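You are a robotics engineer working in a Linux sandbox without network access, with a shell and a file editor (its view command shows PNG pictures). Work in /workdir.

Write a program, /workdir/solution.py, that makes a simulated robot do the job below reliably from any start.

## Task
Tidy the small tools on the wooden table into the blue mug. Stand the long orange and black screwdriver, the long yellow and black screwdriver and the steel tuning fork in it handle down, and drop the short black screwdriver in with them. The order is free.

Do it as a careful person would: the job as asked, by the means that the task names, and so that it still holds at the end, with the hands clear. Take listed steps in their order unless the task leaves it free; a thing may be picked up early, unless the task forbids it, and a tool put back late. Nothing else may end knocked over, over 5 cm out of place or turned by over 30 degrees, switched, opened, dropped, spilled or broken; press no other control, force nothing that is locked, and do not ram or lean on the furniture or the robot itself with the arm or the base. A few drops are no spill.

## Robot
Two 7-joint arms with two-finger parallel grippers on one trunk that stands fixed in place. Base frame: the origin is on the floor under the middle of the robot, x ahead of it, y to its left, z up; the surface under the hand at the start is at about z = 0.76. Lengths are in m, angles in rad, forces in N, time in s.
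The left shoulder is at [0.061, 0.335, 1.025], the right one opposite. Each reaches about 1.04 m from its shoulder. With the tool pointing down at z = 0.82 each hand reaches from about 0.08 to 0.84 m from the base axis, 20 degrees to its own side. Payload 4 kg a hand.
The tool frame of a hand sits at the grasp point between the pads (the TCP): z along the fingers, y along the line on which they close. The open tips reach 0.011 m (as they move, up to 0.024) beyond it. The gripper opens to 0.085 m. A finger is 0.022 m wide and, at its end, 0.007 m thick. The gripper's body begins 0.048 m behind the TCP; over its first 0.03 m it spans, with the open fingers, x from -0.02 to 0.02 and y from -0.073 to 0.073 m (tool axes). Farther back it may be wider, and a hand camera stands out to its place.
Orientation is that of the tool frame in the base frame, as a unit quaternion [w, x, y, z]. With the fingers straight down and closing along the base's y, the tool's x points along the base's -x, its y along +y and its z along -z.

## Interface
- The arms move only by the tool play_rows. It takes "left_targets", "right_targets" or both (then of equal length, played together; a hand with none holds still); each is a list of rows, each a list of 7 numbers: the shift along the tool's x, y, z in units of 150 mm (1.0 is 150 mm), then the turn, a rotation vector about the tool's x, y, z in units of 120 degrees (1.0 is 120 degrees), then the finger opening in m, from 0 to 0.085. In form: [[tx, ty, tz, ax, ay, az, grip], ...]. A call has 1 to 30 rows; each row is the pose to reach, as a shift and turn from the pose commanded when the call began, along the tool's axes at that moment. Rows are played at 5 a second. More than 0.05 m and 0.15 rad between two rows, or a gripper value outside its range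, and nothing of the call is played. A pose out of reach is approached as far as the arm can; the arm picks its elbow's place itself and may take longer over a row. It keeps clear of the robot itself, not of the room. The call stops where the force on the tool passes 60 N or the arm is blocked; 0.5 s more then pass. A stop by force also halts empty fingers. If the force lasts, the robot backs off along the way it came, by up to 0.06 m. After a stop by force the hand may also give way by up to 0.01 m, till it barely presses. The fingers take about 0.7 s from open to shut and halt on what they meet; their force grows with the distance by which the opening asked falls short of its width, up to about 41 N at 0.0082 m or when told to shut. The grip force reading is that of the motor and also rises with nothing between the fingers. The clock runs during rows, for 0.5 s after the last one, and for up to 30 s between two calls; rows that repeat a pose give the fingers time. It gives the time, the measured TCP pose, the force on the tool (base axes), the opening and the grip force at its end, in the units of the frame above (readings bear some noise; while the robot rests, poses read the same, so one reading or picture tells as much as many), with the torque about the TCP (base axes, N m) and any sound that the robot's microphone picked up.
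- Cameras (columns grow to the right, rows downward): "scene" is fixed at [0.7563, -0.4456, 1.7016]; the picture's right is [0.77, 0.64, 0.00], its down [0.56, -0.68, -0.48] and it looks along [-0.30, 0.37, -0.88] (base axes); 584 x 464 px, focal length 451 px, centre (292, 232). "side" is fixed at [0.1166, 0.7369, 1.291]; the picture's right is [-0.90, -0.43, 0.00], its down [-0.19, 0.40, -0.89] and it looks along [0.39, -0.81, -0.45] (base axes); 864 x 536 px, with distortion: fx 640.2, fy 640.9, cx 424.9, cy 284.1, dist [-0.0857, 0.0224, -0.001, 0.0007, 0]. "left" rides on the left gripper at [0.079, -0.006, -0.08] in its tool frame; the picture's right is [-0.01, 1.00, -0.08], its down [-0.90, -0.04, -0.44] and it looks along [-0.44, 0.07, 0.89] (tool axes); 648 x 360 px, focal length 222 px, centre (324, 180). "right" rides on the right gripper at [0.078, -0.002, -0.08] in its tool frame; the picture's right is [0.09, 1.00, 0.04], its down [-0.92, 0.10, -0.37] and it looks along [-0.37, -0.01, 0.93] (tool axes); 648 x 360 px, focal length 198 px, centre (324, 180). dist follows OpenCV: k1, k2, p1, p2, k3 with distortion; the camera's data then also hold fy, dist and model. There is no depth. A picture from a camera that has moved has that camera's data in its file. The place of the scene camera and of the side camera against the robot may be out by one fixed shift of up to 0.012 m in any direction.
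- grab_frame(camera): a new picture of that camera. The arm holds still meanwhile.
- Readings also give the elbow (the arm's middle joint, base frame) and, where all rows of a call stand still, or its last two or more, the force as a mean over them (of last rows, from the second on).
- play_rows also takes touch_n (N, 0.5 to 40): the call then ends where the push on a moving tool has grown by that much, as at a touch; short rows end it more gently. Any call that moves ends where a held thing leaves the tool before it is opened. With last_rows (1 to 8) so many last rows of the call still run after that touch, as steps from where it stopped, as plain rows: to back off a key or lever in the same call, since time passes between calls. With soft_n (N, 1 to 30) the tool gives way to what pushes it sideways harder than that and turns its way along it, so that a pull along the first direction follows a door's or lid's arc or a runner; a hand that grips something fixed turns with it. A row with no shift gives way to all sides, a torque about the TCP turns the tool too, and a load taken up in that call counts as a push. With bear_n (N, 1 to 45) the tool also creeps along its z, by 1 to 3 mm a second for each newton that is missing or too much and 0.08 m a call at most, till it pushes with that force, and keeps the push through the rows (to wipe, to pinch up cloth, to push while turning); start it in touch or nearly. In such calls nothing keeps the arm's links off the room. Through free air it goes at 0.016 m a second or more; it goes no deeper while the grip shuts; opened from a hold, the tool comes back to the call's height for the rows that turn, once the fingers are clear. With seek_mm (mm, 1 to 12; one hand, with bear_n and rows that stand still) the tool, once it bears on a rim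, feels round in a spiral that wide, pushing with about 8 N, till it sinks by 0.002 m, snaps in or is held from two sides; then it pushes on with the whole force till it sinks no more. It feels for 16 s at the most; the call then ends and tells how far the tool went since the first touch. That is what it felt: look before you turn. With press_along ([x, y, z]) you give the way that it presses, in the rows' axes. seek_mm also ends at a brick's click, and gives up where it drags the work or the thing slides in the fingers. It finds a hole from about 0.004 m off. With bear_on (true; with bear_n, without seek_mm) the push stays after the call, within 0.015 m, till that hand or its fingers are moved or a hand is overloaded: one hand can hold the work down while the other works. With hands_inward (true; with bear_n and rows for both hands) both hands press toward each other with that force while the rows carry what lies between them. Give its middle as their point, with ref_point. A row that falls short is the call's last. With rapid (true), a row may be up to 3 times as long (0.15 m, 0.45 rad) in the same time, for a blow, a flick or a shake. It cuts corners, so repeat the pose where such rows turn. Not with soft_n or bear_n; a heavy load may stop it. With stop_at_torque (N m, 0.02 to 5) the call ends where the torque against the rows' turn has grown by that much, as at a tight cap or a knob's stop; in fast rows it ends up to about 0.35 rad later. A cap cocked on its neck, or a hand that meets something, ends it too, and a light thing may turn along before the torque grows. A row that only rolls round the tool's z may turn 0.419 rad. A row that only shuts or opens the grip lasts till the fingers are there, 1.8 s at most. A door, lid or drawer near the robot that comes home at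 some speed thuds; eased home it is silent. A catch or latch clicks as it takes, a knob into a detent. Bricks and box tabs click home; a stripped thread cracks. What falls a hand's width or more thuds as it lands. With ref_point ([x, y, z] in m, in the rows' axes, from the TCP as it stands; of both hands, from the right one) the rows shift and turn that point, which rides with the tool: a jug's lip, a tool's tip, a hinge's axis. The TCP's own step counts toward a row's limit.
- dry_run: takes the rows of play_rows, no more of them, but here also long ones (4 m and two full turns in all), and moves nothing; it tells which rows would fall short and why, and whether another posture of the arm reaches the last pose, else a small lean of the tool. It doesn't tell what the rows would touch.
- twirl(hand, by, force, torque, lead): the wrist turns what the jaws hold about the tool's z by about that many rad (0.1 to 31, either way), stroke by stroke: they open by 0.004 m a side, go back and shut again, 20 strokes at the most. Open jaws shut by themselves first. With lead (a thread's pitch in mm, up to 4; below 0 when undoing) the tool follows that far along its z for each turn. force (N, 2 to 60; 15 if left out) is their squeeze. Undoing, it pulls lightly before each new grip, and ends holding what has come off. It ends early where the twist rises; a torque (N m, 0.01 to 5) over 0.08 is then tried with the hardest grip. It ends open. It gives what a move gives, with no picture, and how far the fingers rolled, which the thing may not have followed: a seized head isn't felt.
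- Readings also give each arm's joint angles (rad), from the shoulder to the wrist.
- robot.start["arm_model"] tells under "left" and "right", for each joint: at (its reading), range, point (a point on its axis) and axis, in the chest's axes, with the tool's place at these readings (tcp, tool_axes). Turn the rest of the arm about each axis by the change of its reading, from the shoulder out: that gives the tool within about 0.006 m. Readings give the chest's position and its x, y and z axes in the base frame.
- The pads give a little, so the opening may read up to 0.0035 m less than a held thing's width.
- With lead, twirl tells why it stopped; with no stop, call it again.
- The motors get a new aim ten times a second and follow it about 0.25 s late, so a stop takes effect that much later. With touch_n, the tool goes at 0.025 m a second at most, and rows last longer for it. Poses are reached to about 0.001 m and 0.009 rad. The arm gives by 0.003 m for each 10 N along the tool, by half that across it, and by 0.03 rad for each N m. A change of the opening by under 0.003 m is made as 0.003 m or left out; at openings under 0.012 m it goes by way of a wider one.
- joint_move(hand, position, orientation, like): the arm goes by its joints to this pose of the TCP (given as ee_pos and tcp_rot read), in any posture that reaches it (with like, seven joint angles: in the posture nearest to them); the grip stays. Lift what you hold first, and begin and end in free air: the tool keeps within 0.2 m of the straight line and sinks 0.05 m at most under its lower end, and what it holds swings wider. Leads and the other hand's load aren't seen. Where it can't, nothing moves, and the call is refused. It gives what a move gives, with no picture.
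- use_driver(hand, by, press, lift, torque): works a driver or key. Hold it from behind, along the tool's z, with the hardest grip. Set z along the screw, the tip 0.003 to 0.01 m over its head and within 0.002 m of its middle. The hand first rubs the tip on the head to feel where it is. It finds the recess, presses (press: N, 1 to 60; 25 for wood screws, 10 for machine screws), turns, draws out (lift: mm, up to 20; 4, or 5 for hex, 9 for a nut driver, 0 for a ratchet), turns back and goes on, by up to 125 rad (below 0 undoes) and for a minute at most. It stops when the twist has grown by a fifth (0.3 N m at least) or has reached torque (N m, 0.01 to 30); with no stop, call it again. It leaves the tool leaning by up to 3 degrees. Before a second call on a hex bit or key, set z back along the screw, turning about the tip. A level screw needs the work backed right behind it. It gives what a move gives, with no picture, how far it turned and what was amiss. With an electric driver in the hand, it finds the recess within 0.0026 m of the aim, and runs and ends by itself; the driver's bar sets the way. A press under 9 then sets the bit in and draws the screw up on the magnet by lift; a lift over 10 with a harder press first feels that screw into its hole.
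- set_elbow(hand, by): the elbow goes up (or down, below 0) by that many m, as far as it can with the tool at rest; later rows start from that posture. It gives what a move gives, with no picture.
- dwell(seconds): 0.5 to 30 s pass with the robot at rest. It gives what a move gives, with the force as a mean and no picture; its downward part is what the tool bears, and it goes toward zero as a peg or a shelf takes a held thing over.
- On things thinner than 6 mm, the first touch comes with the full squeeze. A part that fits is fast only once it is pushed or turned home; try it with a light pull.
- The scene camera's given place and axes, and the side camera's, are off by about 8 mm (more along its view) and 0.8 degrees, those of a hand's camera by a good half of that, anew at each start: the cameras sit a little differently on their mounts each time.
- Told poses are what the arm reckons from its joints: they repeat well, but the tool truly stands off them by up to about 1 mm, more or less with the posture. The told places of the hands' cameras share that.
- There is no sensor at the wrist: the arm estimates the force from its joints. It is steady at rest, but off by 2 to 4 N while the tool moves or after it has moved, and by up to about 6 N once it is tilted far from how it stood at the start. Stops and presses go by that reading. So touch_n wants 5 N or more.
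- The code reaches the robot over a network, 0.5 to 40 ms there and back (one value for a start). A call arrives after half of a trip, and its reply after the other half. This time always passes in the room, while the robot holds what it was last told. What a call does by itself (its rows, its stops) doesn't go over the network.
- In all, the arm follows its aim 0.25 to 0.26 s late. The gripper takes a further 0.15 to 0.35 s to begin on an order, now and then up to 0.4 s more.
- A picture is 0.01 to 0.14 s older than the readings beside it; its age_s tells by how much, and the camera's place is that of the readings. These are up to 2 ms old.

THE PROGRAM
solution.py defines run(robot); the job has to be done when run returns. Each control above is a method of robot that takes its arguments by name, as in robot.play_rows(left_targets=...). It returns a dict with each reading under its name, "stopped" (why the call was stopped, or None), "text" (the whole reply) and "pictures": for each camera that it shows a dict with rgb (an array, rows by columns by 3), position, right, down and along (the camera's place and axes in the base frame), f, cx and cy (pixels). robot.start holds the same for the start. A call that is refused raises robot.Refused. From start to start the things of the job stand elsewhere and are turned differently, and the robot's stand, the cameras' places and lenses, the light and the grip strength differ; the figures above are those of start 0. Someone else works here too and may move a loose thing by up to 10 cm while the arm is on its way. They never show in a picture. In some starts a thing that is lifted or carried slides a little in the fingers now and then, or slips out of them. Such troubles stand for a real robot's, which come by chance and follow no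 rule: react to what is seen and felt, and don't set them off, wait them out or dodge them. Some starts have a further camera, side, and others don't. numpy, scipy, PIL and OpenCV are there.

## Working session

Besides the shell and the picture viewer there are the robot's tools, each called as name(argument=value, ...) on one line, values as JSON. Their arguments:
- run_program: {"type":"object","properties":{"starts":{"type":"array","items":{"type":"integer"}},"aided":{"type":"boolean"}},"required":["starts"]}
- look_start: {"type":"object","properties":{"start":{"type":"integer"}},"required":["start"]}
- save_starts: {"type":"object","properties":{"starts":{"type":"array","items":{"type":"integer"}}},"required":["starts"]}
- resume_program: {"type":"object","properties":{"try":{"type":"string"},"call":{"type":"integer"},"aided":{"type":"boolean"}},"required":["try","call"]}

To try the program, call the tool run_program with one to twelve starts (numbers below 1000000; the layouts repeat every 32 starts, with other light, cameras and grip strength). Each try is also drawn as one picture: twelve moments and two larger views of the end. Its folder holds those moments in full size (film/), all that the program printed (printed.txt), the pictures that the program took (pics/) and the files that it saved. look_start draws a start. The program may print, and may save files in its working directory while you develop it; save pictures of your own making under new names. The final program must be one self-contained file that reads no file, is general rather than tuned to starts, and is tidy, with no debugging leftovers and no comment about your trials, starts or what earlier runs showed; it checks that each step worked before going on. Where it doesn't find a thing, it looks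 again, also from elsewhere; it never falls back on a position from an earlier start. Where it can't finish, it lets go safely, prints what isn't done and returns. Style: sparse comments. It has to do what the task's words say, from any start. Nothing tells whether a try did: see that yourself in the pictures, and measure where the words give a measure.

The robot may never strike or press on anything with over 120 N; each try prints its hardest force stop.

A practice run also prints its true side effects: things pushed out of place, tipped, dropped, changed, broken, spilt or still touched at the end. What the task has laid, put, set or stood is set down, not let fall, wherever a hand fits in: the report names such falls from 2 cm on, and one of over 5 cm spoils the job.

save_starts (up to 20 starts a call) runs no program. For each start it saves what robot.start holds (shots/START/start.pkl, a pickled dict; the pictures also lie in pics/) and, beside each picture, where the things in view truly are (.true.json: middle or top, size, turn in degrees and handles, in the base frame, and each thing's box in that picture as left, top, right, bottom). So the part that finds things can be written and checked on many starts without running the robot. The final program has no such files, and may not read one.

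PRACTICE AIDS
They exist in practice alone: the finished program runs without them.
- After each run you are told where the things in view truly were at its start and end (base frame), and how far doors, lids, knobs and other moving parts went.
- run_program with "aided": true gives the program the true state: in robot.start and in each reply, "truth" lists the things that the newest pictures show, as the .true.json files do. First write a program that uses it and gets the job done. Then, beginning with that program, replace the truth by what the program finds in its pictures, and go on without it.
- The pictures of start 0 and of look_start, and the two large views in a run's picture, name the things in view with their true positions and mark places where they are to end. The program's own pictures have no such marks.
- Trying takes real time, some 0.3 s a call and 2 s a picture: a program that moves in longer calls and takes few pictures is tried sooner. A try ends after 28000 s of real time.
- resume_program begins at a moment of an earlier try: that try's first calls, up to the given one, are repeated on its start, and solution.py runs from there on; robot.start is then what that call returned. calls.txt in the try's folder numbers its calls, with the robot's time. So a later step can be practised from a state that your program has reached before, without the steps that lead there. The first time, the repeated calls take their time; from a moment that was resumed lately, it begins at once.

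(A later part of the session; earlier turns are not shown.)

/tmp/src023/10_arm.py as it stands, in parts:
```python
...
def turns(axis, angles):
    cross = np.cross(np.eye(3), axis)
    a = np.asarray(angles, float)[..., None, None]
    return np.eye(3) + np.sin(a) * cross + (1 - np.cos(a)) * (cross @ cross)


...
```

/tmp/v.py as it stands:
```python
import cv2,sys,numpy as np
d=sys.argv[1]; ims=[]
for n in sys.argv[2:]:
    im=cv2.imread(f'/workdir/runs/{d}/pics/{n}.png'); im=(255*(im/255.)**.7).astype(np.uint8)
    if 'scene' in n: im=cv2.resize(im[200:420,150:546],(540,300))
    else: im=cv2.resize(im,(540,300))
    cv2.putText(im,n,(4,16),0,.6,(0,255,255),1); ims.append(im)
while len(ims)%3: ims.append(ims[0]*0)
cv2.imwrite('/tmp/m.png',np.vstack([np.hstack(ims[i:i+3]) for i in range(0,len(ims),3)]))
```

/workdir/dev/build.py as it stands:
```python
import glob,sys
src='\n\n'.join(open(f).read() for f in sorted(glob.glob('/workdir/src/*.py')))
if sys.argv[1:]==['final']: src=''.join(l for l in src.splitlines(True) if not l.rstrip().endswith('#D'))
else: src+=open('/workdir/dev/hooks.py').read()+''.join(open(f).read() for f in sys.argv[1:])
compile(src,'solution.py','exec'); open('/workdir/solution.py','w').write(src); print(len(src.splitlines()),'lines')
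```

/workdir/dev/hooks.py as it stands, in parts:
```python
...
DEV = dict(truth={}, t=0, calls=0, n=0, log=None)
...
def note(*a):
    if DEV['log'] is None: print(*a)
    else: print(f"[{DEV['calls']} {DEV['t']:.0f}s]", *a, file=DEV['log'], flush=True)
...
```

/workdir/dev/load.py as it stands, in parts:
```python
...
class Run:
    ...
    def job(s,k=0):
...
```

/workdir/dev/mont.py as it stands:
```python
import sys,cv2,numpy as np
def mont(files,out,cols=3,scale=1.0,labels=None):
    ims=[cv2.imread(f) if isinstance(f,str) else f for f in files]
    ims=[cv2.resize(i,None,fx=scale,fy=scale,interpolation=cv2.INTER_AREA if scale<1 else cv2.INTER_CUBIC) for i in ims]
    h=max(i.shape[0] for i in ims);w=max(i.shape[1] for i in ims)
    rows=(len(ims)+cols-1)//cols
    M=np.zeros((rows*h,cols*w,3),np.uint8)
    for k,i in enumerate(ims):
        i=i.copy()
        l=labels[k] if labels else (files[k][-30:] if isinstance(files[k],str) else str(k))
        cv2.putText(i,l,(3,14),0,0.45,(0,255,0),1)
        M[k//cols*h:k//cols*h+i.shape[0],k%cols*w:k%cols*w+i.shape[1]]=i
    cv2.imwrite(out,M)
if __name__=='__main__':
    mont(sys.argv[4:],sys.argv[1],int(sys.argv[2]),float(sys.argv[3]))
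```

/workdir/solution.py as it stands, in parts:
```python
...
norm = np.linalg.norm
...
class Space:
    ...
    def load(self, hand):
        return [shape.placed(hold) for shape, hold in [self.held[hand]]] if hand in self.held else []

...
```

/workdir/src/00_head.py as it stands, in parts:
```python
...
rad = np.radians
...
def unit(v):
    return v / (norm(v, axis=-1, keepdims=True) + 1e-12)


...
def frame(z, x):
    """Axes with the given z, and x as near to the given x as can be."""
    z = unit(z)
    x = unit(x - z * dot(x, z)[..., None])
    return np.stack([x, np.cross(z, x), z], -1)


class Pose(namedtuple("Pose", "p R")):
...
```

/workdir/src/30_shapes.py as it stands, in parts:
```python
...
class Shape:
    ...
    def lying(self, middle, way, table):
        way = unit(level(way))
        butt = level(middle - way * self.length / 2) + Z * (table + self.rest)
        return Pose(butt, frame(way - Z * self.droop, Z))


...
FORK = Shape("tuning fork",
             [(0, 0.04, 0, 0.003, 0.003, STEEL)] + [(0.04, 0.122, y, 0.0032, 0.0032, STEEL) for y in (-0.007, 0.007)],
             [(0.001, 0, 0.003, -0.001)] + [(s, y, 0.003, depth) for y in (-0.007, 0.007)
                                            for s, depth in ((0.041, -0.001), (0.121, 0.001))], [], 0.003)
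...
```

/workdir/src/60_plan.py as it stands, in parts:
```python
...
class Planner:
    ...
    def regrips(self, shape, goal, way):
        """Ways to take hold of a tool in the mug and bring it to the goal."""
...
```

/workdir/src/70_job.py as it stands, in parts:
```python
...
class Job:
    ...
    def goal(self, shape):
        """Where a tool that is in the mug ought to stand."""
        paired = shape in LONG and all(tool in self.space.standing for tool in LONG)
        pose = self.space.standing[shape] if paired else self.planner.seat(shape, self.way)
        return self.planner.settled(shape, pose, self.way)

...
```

run_program(starts=[316,317,318,319,320,321,322,323,324,325,326,327], aided=false)

```text
start 316: the program ran to its end; ended at 484 s after 248 calls; force stops 0; side effects: none; picture: runs/033_start316/film.png
truly, at the start (base frame, m): cross screwdriver middle [0.535, 0.176, 0.78], turned -92.0 degrees; mug middle [0.756, 0.096, 0.813], turned 77.0 degrees; flat screwdriver middle [0.64, -0.221, 0.781], turned -68.0 degrees; tuning fork middle [0.329, 0.154, 0.768], turned -143.0 degrees; stubby screwdriver middle [0.244, -0.059, 0.782], turned 100.0 degrees; kitchen scale middle [0.401, -0.158, 0.774], turned -95.0 degrees; kitchen scale tare button middle [0.311, -0.205, 0.784], slid to -0.0 (shut 0.0, open 0.002); trumpet middle [0.463, 0.561, 0.823], turned -125.0 degrees
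truly, at the end (base frame, m): cross screwdriver middle [0.754, 0.1, 0.874], turned 140.0 degrees; mug middle [0.757, 0.098, 0.813], turned 78.0 degrees; flat screwdriver middle [0.765, 0.063, 0.879], turned -2.0 degrees; tuning fork middle [0.779, 0.083, 0.833], turned -1.0 degrees; stubby screwdriver middle [0.737, 0.075, 0.826], turned -154.0 degrees; trumpet middle [0.463, 0.561, 0.823], turned -125.0 degrees; kitchen scale tare button middle [0.311, -0.205, 0.784], slid to -0.0 (shut 0.0, open 0.002); kitchen scale middle [0.401, -0.158, 0.774], turned -95.0 degrees; trumpet third valve middle [0.505, 0.526, 0.789], slid to -0.0 (shut 0.0, open 0.015)
truly, parts that move: kitchen scale tare button slides from 0 (shut) to 2 (open) mm: -0 at the start, -0 to -0 on the way, -0 at the end; trumpet third valve slides from 0 (shut) to 15 (open) mm: -0 at the start, -0 to -0 on the way, -0 at the end; trumpet second valve slides from 0 (shut) to 15 (open) mm: -0 at the start, -0 to -0 on the way, -0 at the end; trumpet first valve slides from 0 (shut) to 15 (open) mm: -0 at the start, -0 to -0 on the way, -0 at the end; trumpet case lid turns from 0 (shut) to 92 (open) degrees: -0 at the start, -0 to -0 on the way, -0 at the end

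start 317: the program ran to its end; ended at 392 s after 207 calls; force stops 0; side effects: none; picture: runs/033_start317/film.png
truly, at the start (base frame, m): cross screwdriver middle [0.431, 0.287, 0.784], turned -153.0 degrees; mug middle [0.841, 0.192, 0.816], turned -41.0 degrees; flat screwdriver middle [0.826, -0.12, 0.784], turned 64.0 degrees; tuning fork middle [0.668, 0.159, 0.772], turned 31.0 degrees; stubby screwdriver middle [0.367, -0.223, 0.785], turned 1.0 degrees; kitchen scale tare button middle [0.477, -0.265, 0.788], slid to -0.0 (shut 0.0, open 0.002)
truly, at the end (base frame, m): cross screwdriver middle [0.817, 0.225, 0.877], turned -173.0 degrees; mug middle [0.838, 0.196, 0.816], turned -48.0 degrees; flat screwdriver middle [0.845, 0.2, 0.883], turned 19.0 degrees; tuning fork middle [0.849, 0.22, 0.836], turned 27.0 degrees; stubby screwdriver middle [0.806, 0.194, 0.829], turned -153.0 degrees; kitchen scale tare button middle [0.477, -0.265, 0.788], slid to -0.0 (shut 0.0, open 0.002); trumpet middle [0.516, 0.657, 0.827], turned -109.0 degrees
truly, parts that move: kitchen scale tare button slides from 0 (shut) to 2 (open) mm: -0 at the start, -0 to -0 on the way, -0 at the end; trumpet second valve slides from 0 (shut) to 15 (open) mm: -0 at the start, -0 to -0 on the way, -0 at the end; trumpet case lid turns from 0 (shut) to 92 (open) degrees: -0 at the start, -0 to -0 on the way, -0 at the end; trumpet first valve slides from 0 (shut) to 15 (open) mm: -0 at the start, -0 to -0 on the way, -0 at the end

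start 318: the program ran to its end; ended at 423 s after 238 calls; force stops 0; side effects: none; picture: runs/033_start318/film.png
truly, at the start (base frame, m): cross screwdriver middle [0.751, 0.247, 0.778], turned 19.0 degrees; mug middle [0.787, 0.105, 0.81], turned 64.0 degrees; flat screwdriver middle [0.871, -0.197, 0.778], turned 72.0 degrees; tuning fork middle [0.673, -0.013, 0.766], turned 77.0 degrees; stubby screwdriver middle [0.34, -0.128, 0.779], turned -92.0 degrees; kitchen scale tare button middle [0.493, -0.268, 0.782], slid to -0.0 (shut 0.0, open 0.002); kitchen scale middle [0.582, -0.218, 0.772], turned -93.0 degrees; trumpet middle [0.477, 0.632, 0.821], turned -100.0 degrees
truly, at the end (base frame, m): cross screwdriver middle [0.767, 0.109, 0.871], turned -177.0 degrees; mug middle [0.786, 0.108, 0.81], turned 56.0 degrees; flat screwdriver middle [0.797, 0.085, 0.876], turned 25.0 degrees; tuning fork middle [0.799, 0.101, 0.83], turned 18.0 degrees; stubby screwdriver middle [0.754, 0.08, 0.826], turned -179.0 degrees; trumpet middle [0.477, 0.632, 0.821], turned -100.0 degrees; kitchen scale tare button middle [0.493, -0.268, 0.782], slid to -0.0 (shut 0.0, open 0.002)
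truly, parts that move: kitchen scale tare button slides from 0 (shut) to 2 (open) mm: -0 at the start, -0 to -0 on the way, -0 at the end; trumpet third valve slides from 0 (shut) to 15 (open) mm: -0 at the start, -0 to -0 on the way, -0 at the end; trumpet case lid turns from 0 (shut) to 92 (open) degrees: -0 at the start, -0 to -0 on the way, -0 at the end

start 319: the program ran to its end; ended at 364 s after 202 calls; force stops 0; side effects: none; picture: runs/033_start319/film.png
truly, at the start (base frame, m): cross screwdriver middle [0.799, -0.299, 0.772], turned 169.0 degrees; mug middle [0.705, 0.01, 0.804], turned 106.0 degrees; flat screwdriver middle [0.423, 0.284, 0.772], turned 9.0 degrees; tuning fork middle [0.584, 0.016, 0.76], turned -102.0 degrees; stubby screwdriver middle [0.604, -0.182, 0.773], turned 167.0 degrees; kitchen scale tare button middle [0.44, -0.388, 0.776], slid to -0.0 (shut 0.0, open 0.002)
truly, at the end (base frame, m): cross screwdriver middle [0.71, 0.019, 0.865], turned 142.0 degrees; mug middle [0.707, 0.017, 0.804], turned 103.0 degrees; flat screwdriver middle [0.721, -0.019, 0.871], turned -14.0 degrees; tuning fork middle [0.736, -0.003, 0.824], turned -14.0 degrees; stubby screwdriver middle [0.686, -0.002, 0.819], turned 162.0 degrees; trumpet middle [0.437, 0.572, 0.815], turned -106.0 degrees; kitchen scale tare button middle [0.44, -0.388, 0.776], slid to -0.0 (shut 0.0, open 0.002); kitchen scale middle [0.522, -0.327, 0.766], turned -86.0 degrees
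truly, parts that move: kitchen scale tare button slides from 0 (shut) to 2 (open) mm: -0 at the start, -0 to -0 on the way, -0 at the end; trumpet third valve slides from 0 (shut) to 15 (open) mm: -0 at the start, -0 to -0 on the way, -0 at the end; trumpet second valve slides from 0 (shut) to 15 (open) mm: -0 at the start, -0 to -0 on the way, -0 at the end; trumpet first valve slides from 0 (shut) to 15 (open) mm: -0 at the start, -0 to -0 on the way, -0 at the end; trumpet case lid turns from 0 (shut) to 92 (open) degrees: -0 at the start, -0 to -0 on the way, -0 at the end

start 320: the program ran to its end; ended at 332 s after 188 calls; force stops 0; side effects: none; picture: runs/033_start320/film.png
truly, at the start (base frame, m): cross screwdriver middle [0.441, 0.273, 0.775], turned -16.0 degrees; mug middle [0.579, 0.101, 0.807], turned 21.0 degrees; flat screwdriver middle [0.775, -0.257, 0.775], turned 106.0 degrees; tuning fork middle [0.343, -0.081, 0.763], turned -85.0 degrees; stubby screwdriver middle [0.502, -0.011, 0.776], turned -169.0 degrees
truly, at the end (base frame, m): cross screwdriver middle [0.543, 0.109, 0.868], turned -152.0 degrees; mug middle [0.575, 0.104, 0.807], turned 20.0 degrees; flat screwdriver middle [0.583, 0.104, 0.871], turned 51.0 degrees; tuning fork middle [0.57, 0.122, 0.828], turned 37.0 degrees; stubby screwdriver middle [0.543, 0.078, 0.83], turned -152.0 degrees; kitchen scale tare button middle [0.46, -0.355, 0.779], slid to -0.0 (shut 0.0, open 0.002); trumpet middle [0.537, 0.59, 0.818], turned -85.0 degrees
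truly, parts that move: kitchen scale tare button slides from 0 (shut) to 2 (open) mm: -0 at the start, -0 to -0 on the way, -0 at the end; trumpet third valve slides from 0 (shut) to 15 (open) mm: -0 at the start, -0 to -0 on the way, -0 at the end; trumpet second valve slides from 0 (shut) to 15 (open) mm: -0 at the start, -0 to -0 on the way, -0 at the end; trumpet first valve slides from 0 (shut) to 15 (open) mm: -0 at the start, -0 to -0 on the way, -0 at the end

start 321: the program ran to its end; ended at 433 s after 230 calls; force stops 0; side effects: none; picture: runs/033_start321/film.png
truly, at the start (base frame, m): cross screwdriver middle [0.516, 0.131, 0.77], turned -160.0 degrees; mug middle [0.714, 0.154, 0.803], turned 141.0 degrees; flat screwdriver middle [0.828, -0.099, 0.771], turned 66.0 degrees; tuning fork middle [0.399, 0.043, 0.758], turned -162.0 degrees; stubby screwdriver middle [0.356, -0.057, 0.772], turned -16.0 degrees; trumpet middle [0.411, 0.481, 0.813], turned -86.0 degrees; kitchen scale tare button middle [0.384, -0.258, 0.774], slid to -0.0 (shut 0.0, open 0.002); kitchen scale middle [0.463, -0.193, 0.764], turned -83.0 degrees; trumpet third valve middle [0.466, 0.48, 0.779], slid to -0.0 (shut 0.0, open 0.015)
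truly, at the end (base frame, m): cross screwdriver middle [0.724, 0.16, 0.864], turned 180.0 degrees; mug middle [0.711, 0.155, 0.803], turned 138.0 degrees; flat screwdriver middle [0.742, 0.13, 0.868], turned 10.0 degrees; tuning fork middle [0.751, 0.151, 0.823], turned 15.0 degrees; stubby screwdriver middle [0.7, 0.138, 0.818], turned 166.0 degrees; trumpet middle [0.411, 0.481, 0.813], turned -86.0 degrees; kitchen scale tare button middle [0.384, -0.258, 0.774], slid to -0.0 (shut 0.0, open 0.002); trumpet third valve middle [0.466, 0.48, 0.779], slid to -0.0 (shut 0.0, open 0.015); trumpet second valve middle [0.465, 0.505, 0.778], slid to -0.0 (shut 0.0, open 0.015); trumpet first valve middle [0.463, 0.53, 0.778], slid to -0.0 (shut 0.0, open 0.015)
truly, parts that move: kitchen scale tare button slides from 0 (shut) to 2 (open) mm: -0 at the start, -0 to -0 on the way, -0 at the end; trumpet third valve slides from 0 (shut) to 15 (open) mm: -0 at the start, -0 to -0 on the way, -0 at the end; trumpet second valve slides from 0 (shut) to 15 (open) mm: -0 at the start, -0 to -0 on the way, -0 at the end; trumpet first valve slides from 0 (shut) to 15 (open) mm: -0 at the start, -0 to -0 on the way, -0 at the end; trumpet case lid turns from 0 (shut) to 92 (open) degrees: -0 at the start, -0 to -0 on the way, -0 at the end

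start 322: the program ran to its end; ended at 623 s after 354 calls; force stops 0; side effects: none; picture: runs/033_start322/film.png
truly, at the start (base frame, m): cross screwdriver middle [0.49, 0.159, 0.771], turned 41.0 degrees; mug middle [0.827, -0.037, 0.803], turned -135.0 degrees; flat screwdriver middle [0.717, -0.155, 0.771], turned 170.0 degrees; tuning fork middle [0.587, 0.037, 0.758], turned 168.0 degrees; stubby screwdriver middle [0.526, -0.135, 0.772], turned 100.0 degrees; kitchen scale tare button middle [0.516, -0.341, 0.774], slid to -0.0 (shut 0.0, open 0.002); kitchen scale middle [0.603, -0.286, 0.764], turned -90.0 degrees
truly, at the end (base frame, m): cross screwdriver middle [0.858, -0.011, 0.863], turned -27.0 degrees; mug middle [0.828, -0.034, 0.803], turned -135.0 degrees; flat screwdriver middle [0.856, -0.037, 0.87], turned 1.0 degrees; tuning fork middle [0.869, -0.021, 0.823], turned -2.0 degrees; stubby screwdriver middle [0.823, -0.026, 0.81], turned -102.0 degrees; trumpet middle [0.526, 0.599, 0.814], turned -109.0 degrees; kitchen scale tare button middle [0.516, -0.341, 0.774], slid to -0.0 (shut 0.0, open 0.002)
truly, parts that move: kitchen scale tare button slides from 0 (shut) to 2 (open) mm: -0 at the start, -0 to -0 on the way, -0 at the end; trumpet third valve slides from 0 (shut) to 15 (open) mm: -0 at the start, -0 to -0 on the way, -0 at the end; trumpet second valve slides from 0 (shut) to 15 (open) mm: -0 at the start, -0 to -0 on the way, -0 at the end; trumpet first valve slides from 0 (shut) to 15 (open) mm: -0 at the start, -0 to -0 on the way, -0 at the end; trumpet case lid turns from 0 (shut) to 92 (open) degrees: -0 at the start, -0 to -0 on the way, -0 at the end

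start 323: the program ran to its end; ended at 773 s after 420 calls; force stops 0; side effects: none; picture: runs/033_start323/film.png
truly, at the start (base frame, m): cross screwdriver middle [0.366, 0.061, 0.773], turned -17.0 degrees; mug middle [0.568, 0.096, 0.805], turned -10.0 degrees; flat screwdriver middle [0.743, -0.168, 0.773], turned -43.0 degrees; tuning fork middle [0.28, 0.18, 0.76], turned 126.0 degrees; stubby screwdriver middle [0.362, -0.102, 0.774], turned 106.0 degrees; kitchen scale middle [0.446, -0.323, 0.766], turned -90.0 degrees; kitchen scale tare button middle [0.36, -0.378, 0.777], slid to -0.0 (shut 0.0, open 0.002)
truly, at the end (base frame, m): cross screwdriver middle [0.517, 0.093, 0.867], turned 170.0 degrees; mug middle [0.555, 0.08, 0.805], turned -25.0 degrees; flat screwdriver middle [0.557, 0.106, 0.902], turned 90.0 degrees; tuning fork middle [0.54, 0.089, 0.819], turned 93.0 degrees; stubby screwdriver middle [0.53, 0.064, 0.833], turned -130.0 degrees; kitchen scale tare button middle [0.36, -0.378, 0.777], slid to -0.0 (shut 0.0, open 0.002); trumpet middle [0.403, 0.605, 0.816], turned -71.0 degrees; kitchen scale middle [0.446, -0.323, 0.766], turned -90.0 degrees
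truly, parts that move: kitchen scale tare button slides from 0 (shut) to 2 (open) mm: -0 at the start, -0 to -0 on the way, -0 at the end; trumpet third valve slides from 0 (shut) to 15 (open) mm: -0 at the start, -0 to -0 on the way, -0 at the end; trumpet second valve slides from 0 (shut) to 15 (open) mm: -0 at the start, -0 to -0 on the way, -0 at the end; trumpet case lid turns from 0 (shut) to 92 (open) degrees: -0 at the start, -0 to -0 on the way, -0 at the end; trumpet first valve slides from 0 (shut) to 15 (open) mm: -0 at the start, -0 to -0 on the way, -0 at the end
Not done: the short screwdriver is not down in the mug (it sits too high).

start 324: the program ran to its end; ended at 389 s after 218 calls; force stops 0; side effects: none; picture: runs/033_start324/film.png
truly, at the start (base frame, m): cross screwdriver middle [0.431, 0.151, 0.784], turned 5.0 degrees; mug middle [0.639, -0.042, 0.817], turned 45.0 degrees; flat screwdriver middle [0.682, -0.191, 0.785], turned 166.0 degrees; tuning fork middle [0.327, -0.033, 0.772], turned 141.0 degrees; stubby screwdriver middle [0.344, -0.161, 0.786], turned 169.0 degrees; kitchen scale middle [0.45, -0.295, 0.778], turned -39.0 degrees; kitchen scale tare button middle [0.439, -0.397, 0.788], slid to -0.0 (shut 0.0, open 0.002)
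truly, at the end (base frame, m): cross screwdriver middle [0.629, -0.035, 0.878], turned 168.0 degrees; mug middle [0.637, -0.039, 0.817], turned 41.0 degrees; flat screwdriver middle [0.637, -0.068, 0.882], turned -7.0 degrees; tuning fork middle [0.651, -0.052, 0.837], turned -3.0 degrees; stubby screwdriver middle [0.599, -0.046, 0.827], turned 138.0 degrees; kitchen scale tare button middle [0.439, -0.397, 0.788], slid to -0.0 (shut 0.0, open 0.002); kitchen scale middle [0.45, -0.295, 0.778], turned -39.0 degrees; trumpet middle [0.487, 0.6, 0.827], turned -83.0 degrees
truly, parts that move: kitchen scale tare button slides from 0 (shut) to 2 (open) mm: -0 at the start, -0 to -0 on the way, -0 at the end; trumpet third valve slides from 0 (shut) to 15 (open) mm: -0 at the start, -0 to -0 on the way, -0 at the end; trumpet second valve slides from 0 (shut) to 15 (open) mm: -0 at the start, -0 to -0 on the way, -0 at the end; trumpet case lid turns from 0 (shut) to 92 (open) degrees: -0 at the start, -0 to -0 on the way, -0 at the end

start 325: the program ran to its end; ended at 402 s after 230 calls; force stops 0; side effects: none; picture: runs/033_start325/film.png
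truly, at the start (base frame, m): cross screwdriver middle [0.6, 0.118, 0.776], turned -125.0 degrees; mug middle [0.84, -0.113, 0.808], turned -28.0 degrees; flat screwdriver middle [0.881, 0.038, 0.776], turned 29.0 degrees; tuning fork middle [0.534, -0.109, 0.763], turned -171.0 degrees; stubby screwdriver middle [0.523, -0.025, 0.777], turned 156.0 degrees; kitchen scale tare button middle [0.484, -0.358, 0.78], slid to -0.0 (shut 0.0, open 0.002); kitchen scale middle [0.57, -0.303, 0.769], turned -90.0 degrees
truly, at the end (base frame, m): cross screwdriver middle [0.833, -0.086, 0.869], turned 142.0 degrees; mug middle [0.841, -0.111, 0.808], turned -31.0 degrees; flat screwdriver middle [0.834, -0.121, 0.874], turned -20.0 degrees; tuning fork middle [0.851, -0.109, 0.828], turned -23.0 degrees; stubby screwdriver middle [0.801, -0.095, 0.824], turned 144.0 degrees; kitchen scale tare button middle [0.484, -0.358, 0.78], slid to -0.0 (shut 0.0, open 0.002)
truly, parts that move: kitchen scale tare button slides from 0 (shut) to 2 (open) mm: -0 at the start, -0 to -0 on the way, -0 at the end; trumpet third valve slides from 0 (shut) to 15 (open) mm: -0 at the start, -0 to -0 on the way, -0 at the end; trumpet second valve slides from 0 (shut) to 15 (open) mm: -0 at the start, -0 to -0 on the way, -0 at the end

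start 326: the program ran to its end; ended at 333 s after 190 calls; force stops 0; side effects: none; picture: runs/033_start326/film.png
truly, at the start (base frame, m): cross screwdriver middle [0.308, 0.162, 0.781], turned -45.0 degrees; mug middle [0.573, 0.189, 0.813], turned 90.0 degrees; flat screwdriver middle [0.67, -0.16, 0.781], turned -163.0 degrees; tuning fork middle [0.362, -0.026, 0.768], turned -127.0 degrees; stubby screwdriver middle [0.487, -0.138, 0.782], turned 103.0 degrees; kitchen scale middle [0.424, -0.331, 0.774], turned -66.0 degrees; kitchen scale tare button middle [0.368, -0.416, 0.784], slid to -0.0 (shut 0.0, open 0.002); trumpet middle [0.382, 0.54, 0.823], turned -66.0 degrees
truly, at the end (base frame, m): cross screwdriver middle [0.556, 0.181, 0.874], turned -102.0 degrees; mug middle [0.57, 0.19, 0.813], turned 88.0 degrees; flat screwdriver middle [0.59, 0.18, 0.879], turned 70.0 degrees; tuning fork middle [0.579, 0.197, 0.833], turned 65.0 degrees; stubby screwdriver middle [0.559, 0.149, 0.821], turned -122.0 degrees; trumpet middle [0.382, 0.54, 0.823], turned -66.0 degrees; kitchen scale tare button middle [0.368, -0.416, 0.784], slid to -0.0 (shut 0.0, open 0.002); kitchen scale middle [0.424, -0.331, 0.774], turned -66.0 degrees; trumpet third valve middle [0.435, 0.558, 0.789], slid to -0.0 (shut 0.0, open 0.015); trumpet second valve middle [0.424, 0.581, 0.788], slid to -0.0 (shut 0.0, open 0.015); trumpet first valve middle [0.414, 0.604, 0.788], slid to -0.0 (shut 0.0, open 0.015)
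truly, parts that move: kitchen scale tare button slides from 0 (shut) to 2 (open) mm: -0 at the start, -0 to -0 on the way, -0 at the end; trumpet third valve slides from 0 (shut) to 15 (open) mm: -0 at the start, -0 to -0 on the way, -0 at the end; trumpet second valve slides from 0 (shut) to 15 (open) mm: -0 at the start, -0 to -0 on the way, -0 at the end; trumpet first valve slides from 0 (shut) to 15 (open) mm: -0 at the start, -0 to -0 on the way, -0 at the end; trumpet case lid turns from 0 (shut) to 92 (open) degrees: -0 at the start, -0 to -0 on the way, -0 at the end

start 327: the program ran to its end; ended at 421 s after 212 calls; force stops 0; side effects: none; picture: runs/033_start327/film.png
truly, at the start (base frame, m): cross screwdriver middle [0.525, 0.153, 0.778], turned 152.0 degrees; mug middle [0.718, 0.033, 0.81], turned 142.0 degrees; flat screwdriver middle [0.487, 0.035, 0.778], turned 165.0 degrees; tuning fork middle [0.222, 0.018, 0.766], turned -95.0 degrees; stubby screwdriver middle [0.222, -0.241, 0.779], turned 73.0 degrees; kitchen scale middle [0.388, -0.285, 0.772], turned -87.0 degrees; trumpet middle [0.448, 0.492, 0.821], turned -104.0 degrees; kitchen scale tare button middle [0.305, -0.344, 0.782], slid to -0.0 (shut 0.0, open 0.002)
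truly, at the end (base frame, m): cross screwdriver middle [0.734, 0.042, 0.871], turned 130.0 degrees; mug middle [0.718, 0.033, 0.81], turned 142.0 degrees; flat screwdriver middle [0.745, 0.006, 0.877], turned -2.0 degrees; tuning fork middle [0.759, 0.023, 0.831], turned -9.0 degrees; stubby screwdriver middle [0.71, 0.018, 0.821], turned 164.0 degrees; trumpet middle [0.448, 0.492, 0.821], turned -104.0 degrees; kitchen scale tare button middle [0.305, -0.344, 0.782], slid to -0.0 (shut 0.0, open 0.002); kitchen scale middle [0.388, -0.285, 0.772], turned -87.0 degrees; trumpet third valve middle [0.5, 0.474, 0.786], slid to -0.0 (shut 0.0, open 0.015); trumpet second valve middle [0.506, 0.499, 0.786], slid to -0.0 (shut 0.0, open 0.015)
truly, parts that move: kitchen scale tare button slides from 0 (shut) to 2 (open) mm: -0 at the start, -0 to -0 on the way, -0 at the end; trumpet third valve slides from 0 (shut) to 15 (open) mm: -0 at the start, -0 to -0 on the way, -0 at the end; trumpet second valve slides from 0 (shut) to 15 (open) mm: -0 at the start, -0 to -0 on the way, -0 at the end; trumpet first valve slides from 0 (shut) to 15 (open) mm: -0 at the start, -0 to -0 on the way, -0 at the end; trumpet case lid turns from 0 (shut) to 92 (open) degrees: -0 at the start, -0 to -0 on the way, -0 at the end
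```

```bash
cd /workdir && cp solution.py dev/solution_033.py && cat > dev/mugfilm.py <<'EOF'
import cv2,sys,json,glob,numpy as np
d=sys.argv[1]; c=np.array(eval(sys.argv[2]),float); lo,hi=map(int,sys.argv[3:5]); ims=[]; S=int(sys.argv[5]) if sys.argv[5:] else 170
F=sorted(glob.glob(f'/workdir/runs/{d}/pics/*.json')); N=[f.split('/')[-1][:-5] for f in F]
for k,(f,n) in enumerate(zip(F,N)):
    i=int(n[:3]); cam=n[4:]
    trio=(cam=='left' and f'{i+1:03d}_right' in N and f'{i+2:03d}_scene' in N) or (cam=='right' and f'{i-1:03d}_left' in N and f'{i+1:03d}_scene' in N)
    if not trio or not lo<=i<=hi: continue
    m=json.load(open(f)); m=m.get('camera',m) if isinstance(m.get('camera'),dict) else m
    q=np.array([m['right'],m['down'],m['along']])@(c-m['position'])
    if q[2]<.03 or np.linalg.norm(q)>.45: continue
    u=q[:2]/q[2]*m['f']+[m['cx'],m['cy']]; h=.085*m['f']/q[2]; z=S/2/h
    im=cv2.imread(f[:-4]+'png'); im=(255*(im/255.)**.65).astype(np.uint8)
    im=cv2.warpAffine(im,np.array([[z,0,-(u[0]-h)*z],[0,z,-(u[1]-h)*z]]),(S,S),flags=cv2.INTER_CUBIC)
    cv2.putText(im,n[:5],(2,12),0,.45,(0,255,255)); ims.append(im)
C=1400//S//2*2
while len(ims)%C: ims.append(ims[0]*0)
cv2.imwrite('/tmp/m.png',np.vstack([np.hstack(ims[i:i+C]) for i in range(0,len(ims),C)])); print(len(ims))
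EOF
python3 dev/mugfilm.py 033_start323 0.55,0.099,0.875 20 999
```

```text
56
```

View /tmp/m.png

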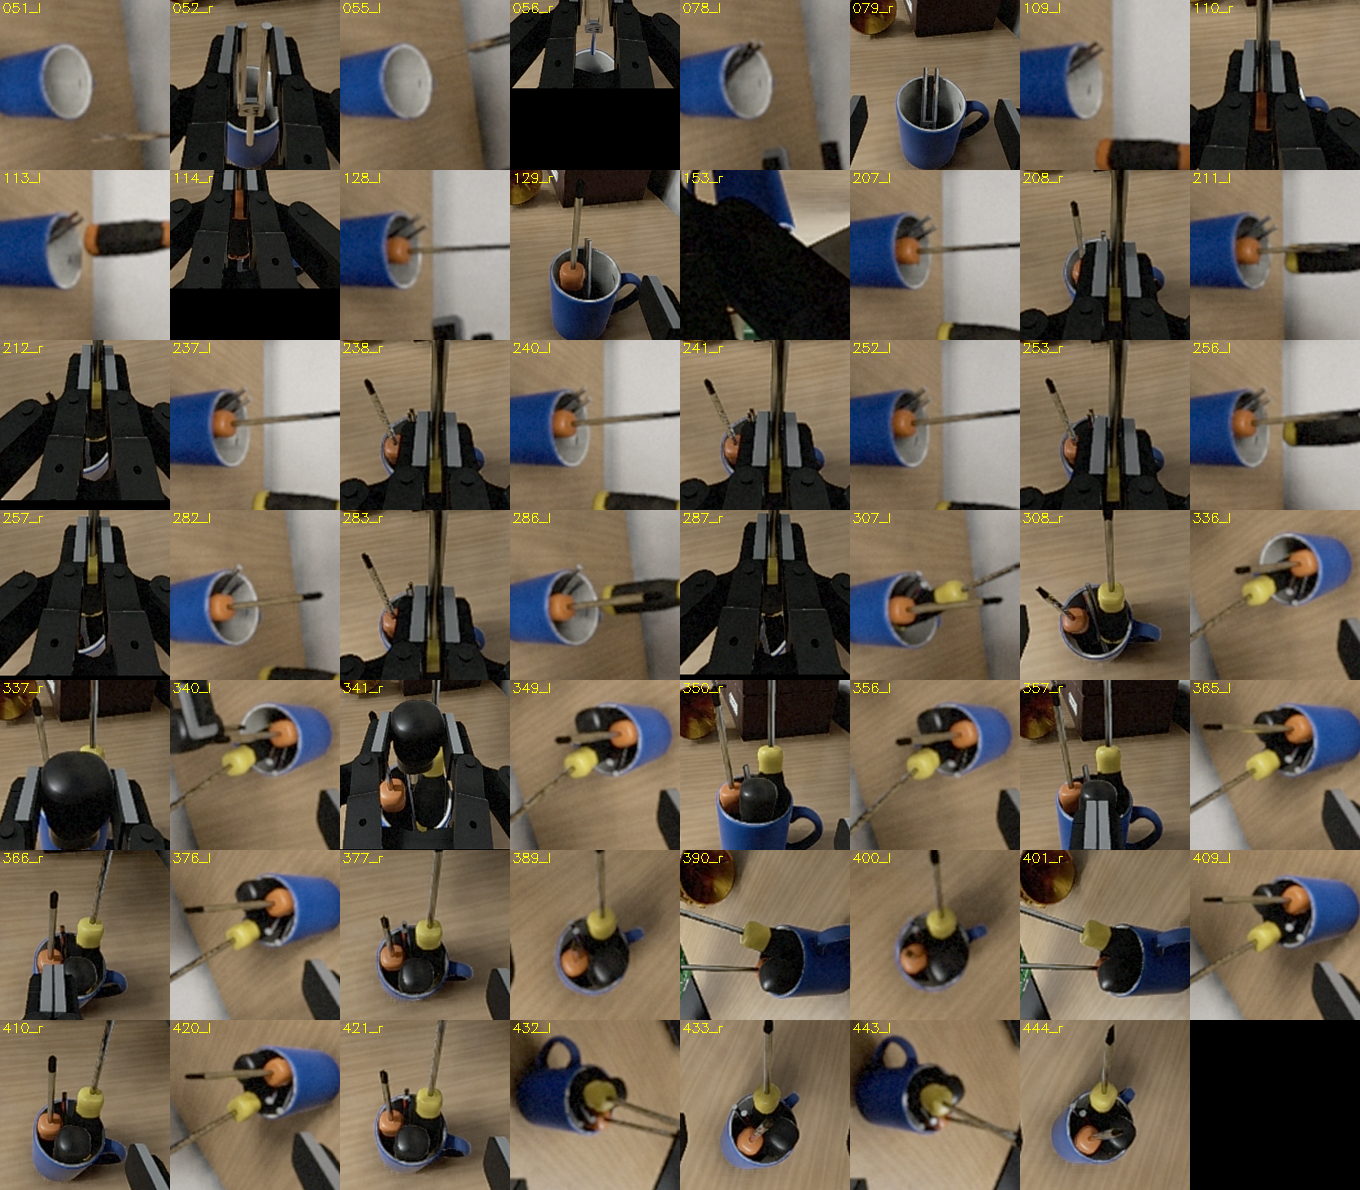

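```bash
cd /workdir && sed -n 46,72p runs/033_start323/calls.txt | tr '\n' ';'; cat > dev/x_peek.py <<'EOF'

def _run(robot):
    s=robot.start; note(s['text'][:900])
    for k in 'mug','tuning fork': note({a:b for a,b in DEV['truth'].get(k,{}).items() if a in('centre','tilt','yaw','foot_top_z')})
    for c in 'left','right': robot.grab_frame(camera=c)
    for k in 'mug','tuning fork': note({a:b for a,b in DEV['truth'].get(k,{}).items() if a in('centre','tilt','yaw','foot_top_z')})
EOF
python3 dev/build.py dev/x_peek.py; grep -h -B1 -A0 'TRUE.*tuni' runs/02[3459]_*/log.txt | grep -A1 down | grep -v '^--' | paste - - | grep -v 'cros\|flat' | sed 's/  */ /g' | awk '{print $0}' | cut -c1-130 | head -8; grep -h 'TRUE' runs/02[3459]_*/log.txt | grep -v 'cros\|flat' | sed 's/.*tuni//; s/  */ /g' | awk 'NR%2==0' | tr '\n' ';'
```

```text
46 98.4 s grab_frame;47 98.5 s grab_frame;48 100.5 s play_rows;49 107.1 s play_rows;50 108.2 s play_rows;51 108.9 s play_rows;52 110.2 s play_rows;53 111.0 s play_rows;54 112.4 s play_rows;55 113.1 s play_rows;56 114.5 s play_rows;57 115.2 s play_rows;58 116.5 s play_rows;59 117.2 s play_rows;60 118.6 s play_rows;61 119.9 s play_rows;62 121.0 s play_rows;63 123.8 s play_rows;64 125.6 s play_rows;65 125.6 s grab_frame;66 125.7 s grab_frame;67 125.8 s grab_frame;68 132.4 s joint_move;69 137.5 s joint_move;70 142.5 s joint_move;71 147.1 s joint_move;72 151.6 s joint_move;1905 lines
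[48 75s] down [ 0.0004 -0.0002 0.0028] [-3.5, 2.7, -1.5] 0.02	[48 75s] TRUE mug [0. 0. 0.] 0 | tuni [26 2 67] 82
[59 104s] down [ 0.0005 0.0004 -0.0002] [2.8, -1.4, 6.7] 0.02	[59 104s] TRUE mug [0. 0. 0.] 0 | tuni [27 3 68] 83
[63 116s] down [ 0.0002 -0. -0.0012] [-1.9, 0.2, -0.6] 0.0199	[63 116s] TRUE mug [0. 0. 0.] 0 | tuni [24 2 68] 84
[82 160s] down [-0.0001 -0.0003 0.0014] [-5.0, 1.5, 4.1] 0.02	[82 160s] TRUE mug [0. 0. 0.] 0 | tuni [24 3 68] 83
[70 109s] down [ 0.0001 -0.0002 0.0004] [-1.2, 3.0, 2.0] 0.02	[70 109s] TRUE mug [0. 0. 0.] 0 | tuni [24 -1 68] 81
[50 82s] down [ 0.0002 -0.0006 -0.0008] [-0.1, 0.1, 0.4] 0.0198	[50 82s] TRUE mug [0. 0. 0.] 0 | tuni [24 1 68] 80
[49 78s] down [ 0.0006 -0.0003 0.0028] [-0.3, 0.6, 4.3] 0.02	[49 78s] TRUE mug [0. 0. 0.] 0 | tuni [26 1 68] 82
[50 106s] down [ 0.0002 -0.0001 0.002 ] [1.7, -1.7, 0.9] 0.0199	[50 106s] TRUE mug [0. 0. 0.] 1 | tuni [26 3 68] 81
 [27 1 67] 81; [27 3 68] 82; [27 1 68] 81; [26 2 68] 81; [25 -1 68] 80; [25 1 68] 80; [27 1 68] 81; [26 3 68] 80; [27 0 67] 80; [25 -8 67] 80; [27 1 67] 81; [27 1 67] 81; [26 1 68] 81; [26 2 68] 81; [26 0 67] 80; [26 1 68] 82; [26 2 68] 80; [26 1 68] 80; [25 2 68] 79; [26 0 67] 81; [26 1 68] 80; [26 0 68] 81; [26 0 67] 80; [26 0 68] 81; [26 4 68] 82; [26 2 68] 81; [26 3 68] 83; [26 1 68] 80; [26 2 67] 80; [26 1 68] 81; [26 1 67] 80; [25 0 67] 79; [26 1 68] 81; [27 2 68] 82; [26 3 68] 80; [25 1 67] 80; [26 1 68] 81; [26 3 68] 81;
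```

resume_program(try="033_start323", call=49, aided=true)

```text
start 323: the program ran to its end; ended at 107 s after 2 calls; force stops 0; side effects: tuning fork is still touched; picture: runs/034_start323/film.png
truly, at the start (base frame, m): cross screwdriver middle [0.366, 0.061, 0.773], turned -17.0 degrees; mug middle [0.568, 0.096, 0.805], turned -10.0 degrees; flat screwdriver middle [0.743, -0.168, 0.773], turned -43.0 degrees; tuning fork middle [0.28, 0.18, 0.76], turned 126.0 degrees; stubby screwdriver middle [0.362, -0.102, 0.774], turned 106.0 degrees; kitchen scale middle [0.446, -0.323, 0.766], turned -90.0 degrees; kitchen scale tare button middle [0.36, -0.378, 0.777], slid to -0.0 (shut 0.0, open 0.002)
truly, at the end (base frame, m): cross screwdriver middle [0.366, 0.061, 0.773], turned -17.0 degrees; mug middle [0.568, 0.096, 0.805], turned -10.0 degrees; flat screwdriver middle [0.743, -0.168, 0.773], turned -43.0 degrees; tuning fork middle [0.555, 0.123, 0.825], turned 81.0 degrees; stubby screwdriver middle [0.362, -0.102, 0.774], turned 106.0 degrees; trumpet middle [0.403, 0.605, 0.816], turned -71.0 degrees
truly, parts that move: kitchen scale tare button slides from 0 (shut) to 2 (open) mm: -0 at the start, -0 to -0 on the way, -0 at the end; trumpet third valve slides from 0 (shut) to 15 (open) mm: -0 at the start, -0 to -0 on the way, -0 at the end; trumpet second valve slides from 0 (shut) to 15 (open) mm: -0 at the start, -0 to -0 on the way, -0 at the end; trumpet case lid turns from 0 (shut) to 92 (open) degrees: -0 at the start, -0 to -0 on the way, -0 at the end; trumpet first valve slides from 0 (shut) to 15 (open) mm: -0 at the start, -0 to -0 on the way, -0 at the end
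```

resume_program(try="033_start323", call=60, aided=true)

```text
start 323: the program ran to its end; ended at 118 s after 2 calls; force stops 0; side effects: tuning fork is still touched; picture: runs/035_start323/film.png
truly, at the start (base frame, m): cross screwdriver middle [0.366, 0.061, 0.773], turned -17.0 degrees; mug middle [0.568, 0.096, 0.805], turned -10.0 degrees; flat screwdriver middle [0.743, -0.168, 0.773], turned -43.0 degrees; tuning fork middle [0.28, 0.18, 0.76], turned 126.0 degrees; stubby screwdriver middle [0.362, -0.102, 0.774], turned 106.0 degrees; kitchen scale middle [0.446, -0.323, 0.766], turned -90.0 degrees; kitchen scale tare button middle [0.36, -0.378, 0.777], slid to -0.0 (shut 0.0, open 0.002)
truly, at the end (base frame, m): cross screwdriver middle [0.366, 0.061, 0.773], turned -17.0 degrees; mug middle [0.568, 0.096, 0.805], turned -10.0 degrees; flat screwdriver middle [0.743, -0.168, 0.773], turned -43.0 degrees; tuning fork middle [0.554, 0.117, 0.825], turned 79.0 degrees; stubby screwdriver middle [0.362, -0.102, 0.774], turned 106.0 degrees; trumpet middle [0.403, 0.605, 0.816], turned -71.0 degrees
truly, parts that move: kitchen scale tare button slides from 0 (shut) to 2 (open) mm: -0 at the start, -0 to -0 on the way, -0 at the end
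```

```bash
cd /workdir && for d in 034 035; do grep -vE '^left|joint|elbow|chest' runs/${d}_start323/log.txt | cut -c1-200; done; python3 /tmp/v.py 033_start323 051_left 052_right 055_left
```

```text
[0 107s] t: 107.1
right_ee_pos: [0.5501, 0.1092, 0.882]
right_tcp_rot: [-0.38, 0.611, 0.474, 0.507]
right_contact_force: [3.5, -2.5, -1.1]
right_torque: [-0.27, 0.08, 0.38]
right_width: 0.02
right_finger_force: 38.3
[0 107s] {'centre': [0.568, 0.096, 0.805], 'yaw': -10.0, 'tilt': 0, 'foot_top_z': [0.757, 0.852]}
[0 107s] {'centre': [0.555, 0.123, 0.825], 'yaw': 81.0, 'tilt': 82, 'foot_top_z': [0.764, 0.886]}
[2 107s] {'centre': [0.568, 0.096, 0.805], 'yaw': -10.0, 'tilt': 0, 'foot_top_z': [0.757, 0.852]}
[2 107s] {'centre': [0.555, 0.123, 0.825], 'yaw': 81.0, 'tilt': 82, 'foot_top_z': [0.764, 0.886]}
[2 107s] end 83 MB 1 cpu
[0 118s] t: 118.4
right_ee_pos: [0.5497, 0.1054, 0.8787]
right_tcp_rot: [-0.38, 0.61, 0.476, 0.507]
right_contact_force: [2.8, -2.6, -1.2]
right_torque: [-0.02, 0.04, 0.3]
right_width: 0.02
right_finger_force: 38.3
stopped in row 3 (right hand): the force on the tool changed by as much as was asked; the commanded pose now li
[0 118s] {'centre': [0.568, 0.096, 0.805], 'yaw': -10.0, 'tilt': 0, 'foot_top_z': [0.757, 0.852]}
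[0 118s] {'centre': [0.554, 0.117, 0.825], 'yaw': 79.0, 'tilt': 79, 'foot_top_z': [0.764, 0.886]}
[2 118s] {'centre': [0.568, 0.096, 0.805], 'yaw': -10.0, 'tilt': 0, 'foot_top_z': [0.757, 0.852]}
[2 118s] {'centre': [0.554, 0.117, 0.825], 'yaw': 79.0, 'tilt': 79, 'foot_top_z': [0.764, 0.886]}
[2 118s] end 83 MB 0 cpu
```

View /tmp/m.png

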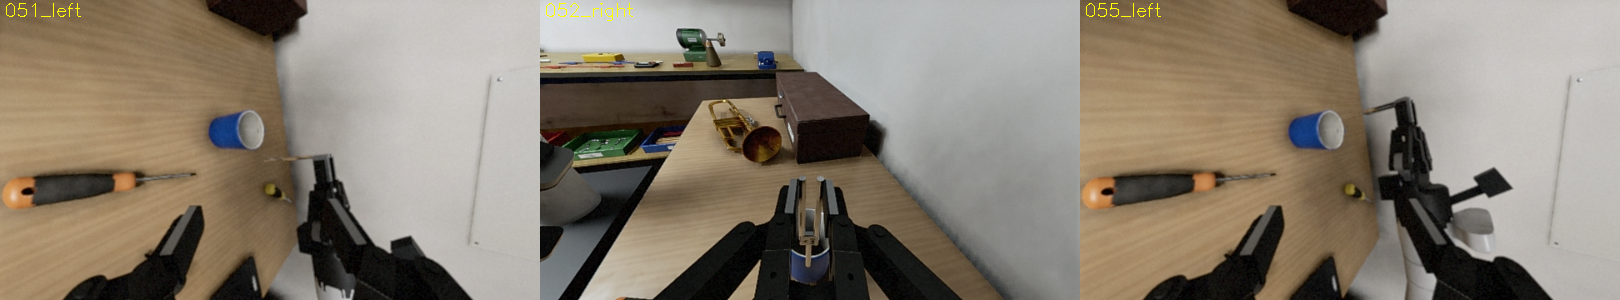

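```bash
cd /workdir && cat dev/x_bad.py; cat > /tmp/t.py <<'EOF'
exec(open('/workdir/dev/load.py').read())
for name in '024_start35','024_start32','029_start61','029_start55','029_start57','024_start34':
    r=Run(name); j=r.job(0); sp=j.space; P=j.planner; del sp.lying[FORK]; out=[]
    for a in 0,40,-40,90,180:
      for spin in 0,90:
        w=turns(Z,rad(a))@j.way; foot=sp.mug+Z*.007-.028*w; ax=unit(sp.mug+Z*.096+(.031 if not spin else .024)*w-foot)
        sp.standing={FORK:Pose(foot,frame(ax,-w)@turns(Z,rad(spin)))}
        o=P.regrips(FORK,j.goal(FORK),j.way); out.append((len(o),round(o[0].cost,1) if o else 0))
    print(name,out)
EOF
python3 /tmp/t.py
```

```text
# scenario: leave the first long driver slid across the mug, and don't lean the second
_let_go, _ease = Job.let_go, Job.ease
def let_go(self, hand):
    shape, hold = self.space.held[hand]
    if shape is ORANGE_DRIVER and not self.straightened[shape]:
        out = turns(Z, rad(RNG.choice([80, 120]))) @ self.way
        _ease(self, hand, Pose(self.space.mug + Z * 0.008 - 0.016 * out, frame(Z + 0.33 * out, -self.way)))
    _let_go(self, hand)
def ease(self, hand, pose):
    if self.space.held[hand][0] in self.space.standing: _ease(self, hand, pose)
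Job.let_go, Job.ease = let_go, ease
024_start35 [(17, 1.7), (16, 1.8), (18, 2.0), (19, 1.4), (14, 2.0), (15, 1.9), (13, 2.2), (11, 1.9), (0, 0), (1, 3.7)]
024_start32 [(17, 1.7), (17, 1.7), (18, 2.0), (20, 1.4), (13, 2.0), (16, 2.2), (13, 2.2), (11, 1.9), (0, 0), (1, 3.7)]
029_start61 [(5, 1.8), (6, 3.3), (10, 2.3), (12, 1.5), (8, 2.0), (10, 2.8), (13, 3.4), (11, 1.9), (2, 2.3), (2, 3.8)]
029_start55 [(22, 1.7), (20, 1.6), (19, 2.0), (21, 1.6), (20, 2.0), (21, 1.4), (14, 2.2), (12, 1.9), (2, 2.3), (1, 3.7)]
029_start57 [(17, 1.7), (18, 1.7), (17, 2.0), (17, 1.7), (20, 2.0), (23, 1.4), (14, 2.2), (11, 1.9), (2, 2.3), (2, 3.7)]
024_start34 [(7, 2.1), (9, 2.6), (12, 2.1), (12, 1.6), (14, 2.1), (15, 1.7), (13, 3.3), (11, 1.9), (2, 2.4), (2, 3.8)]
```

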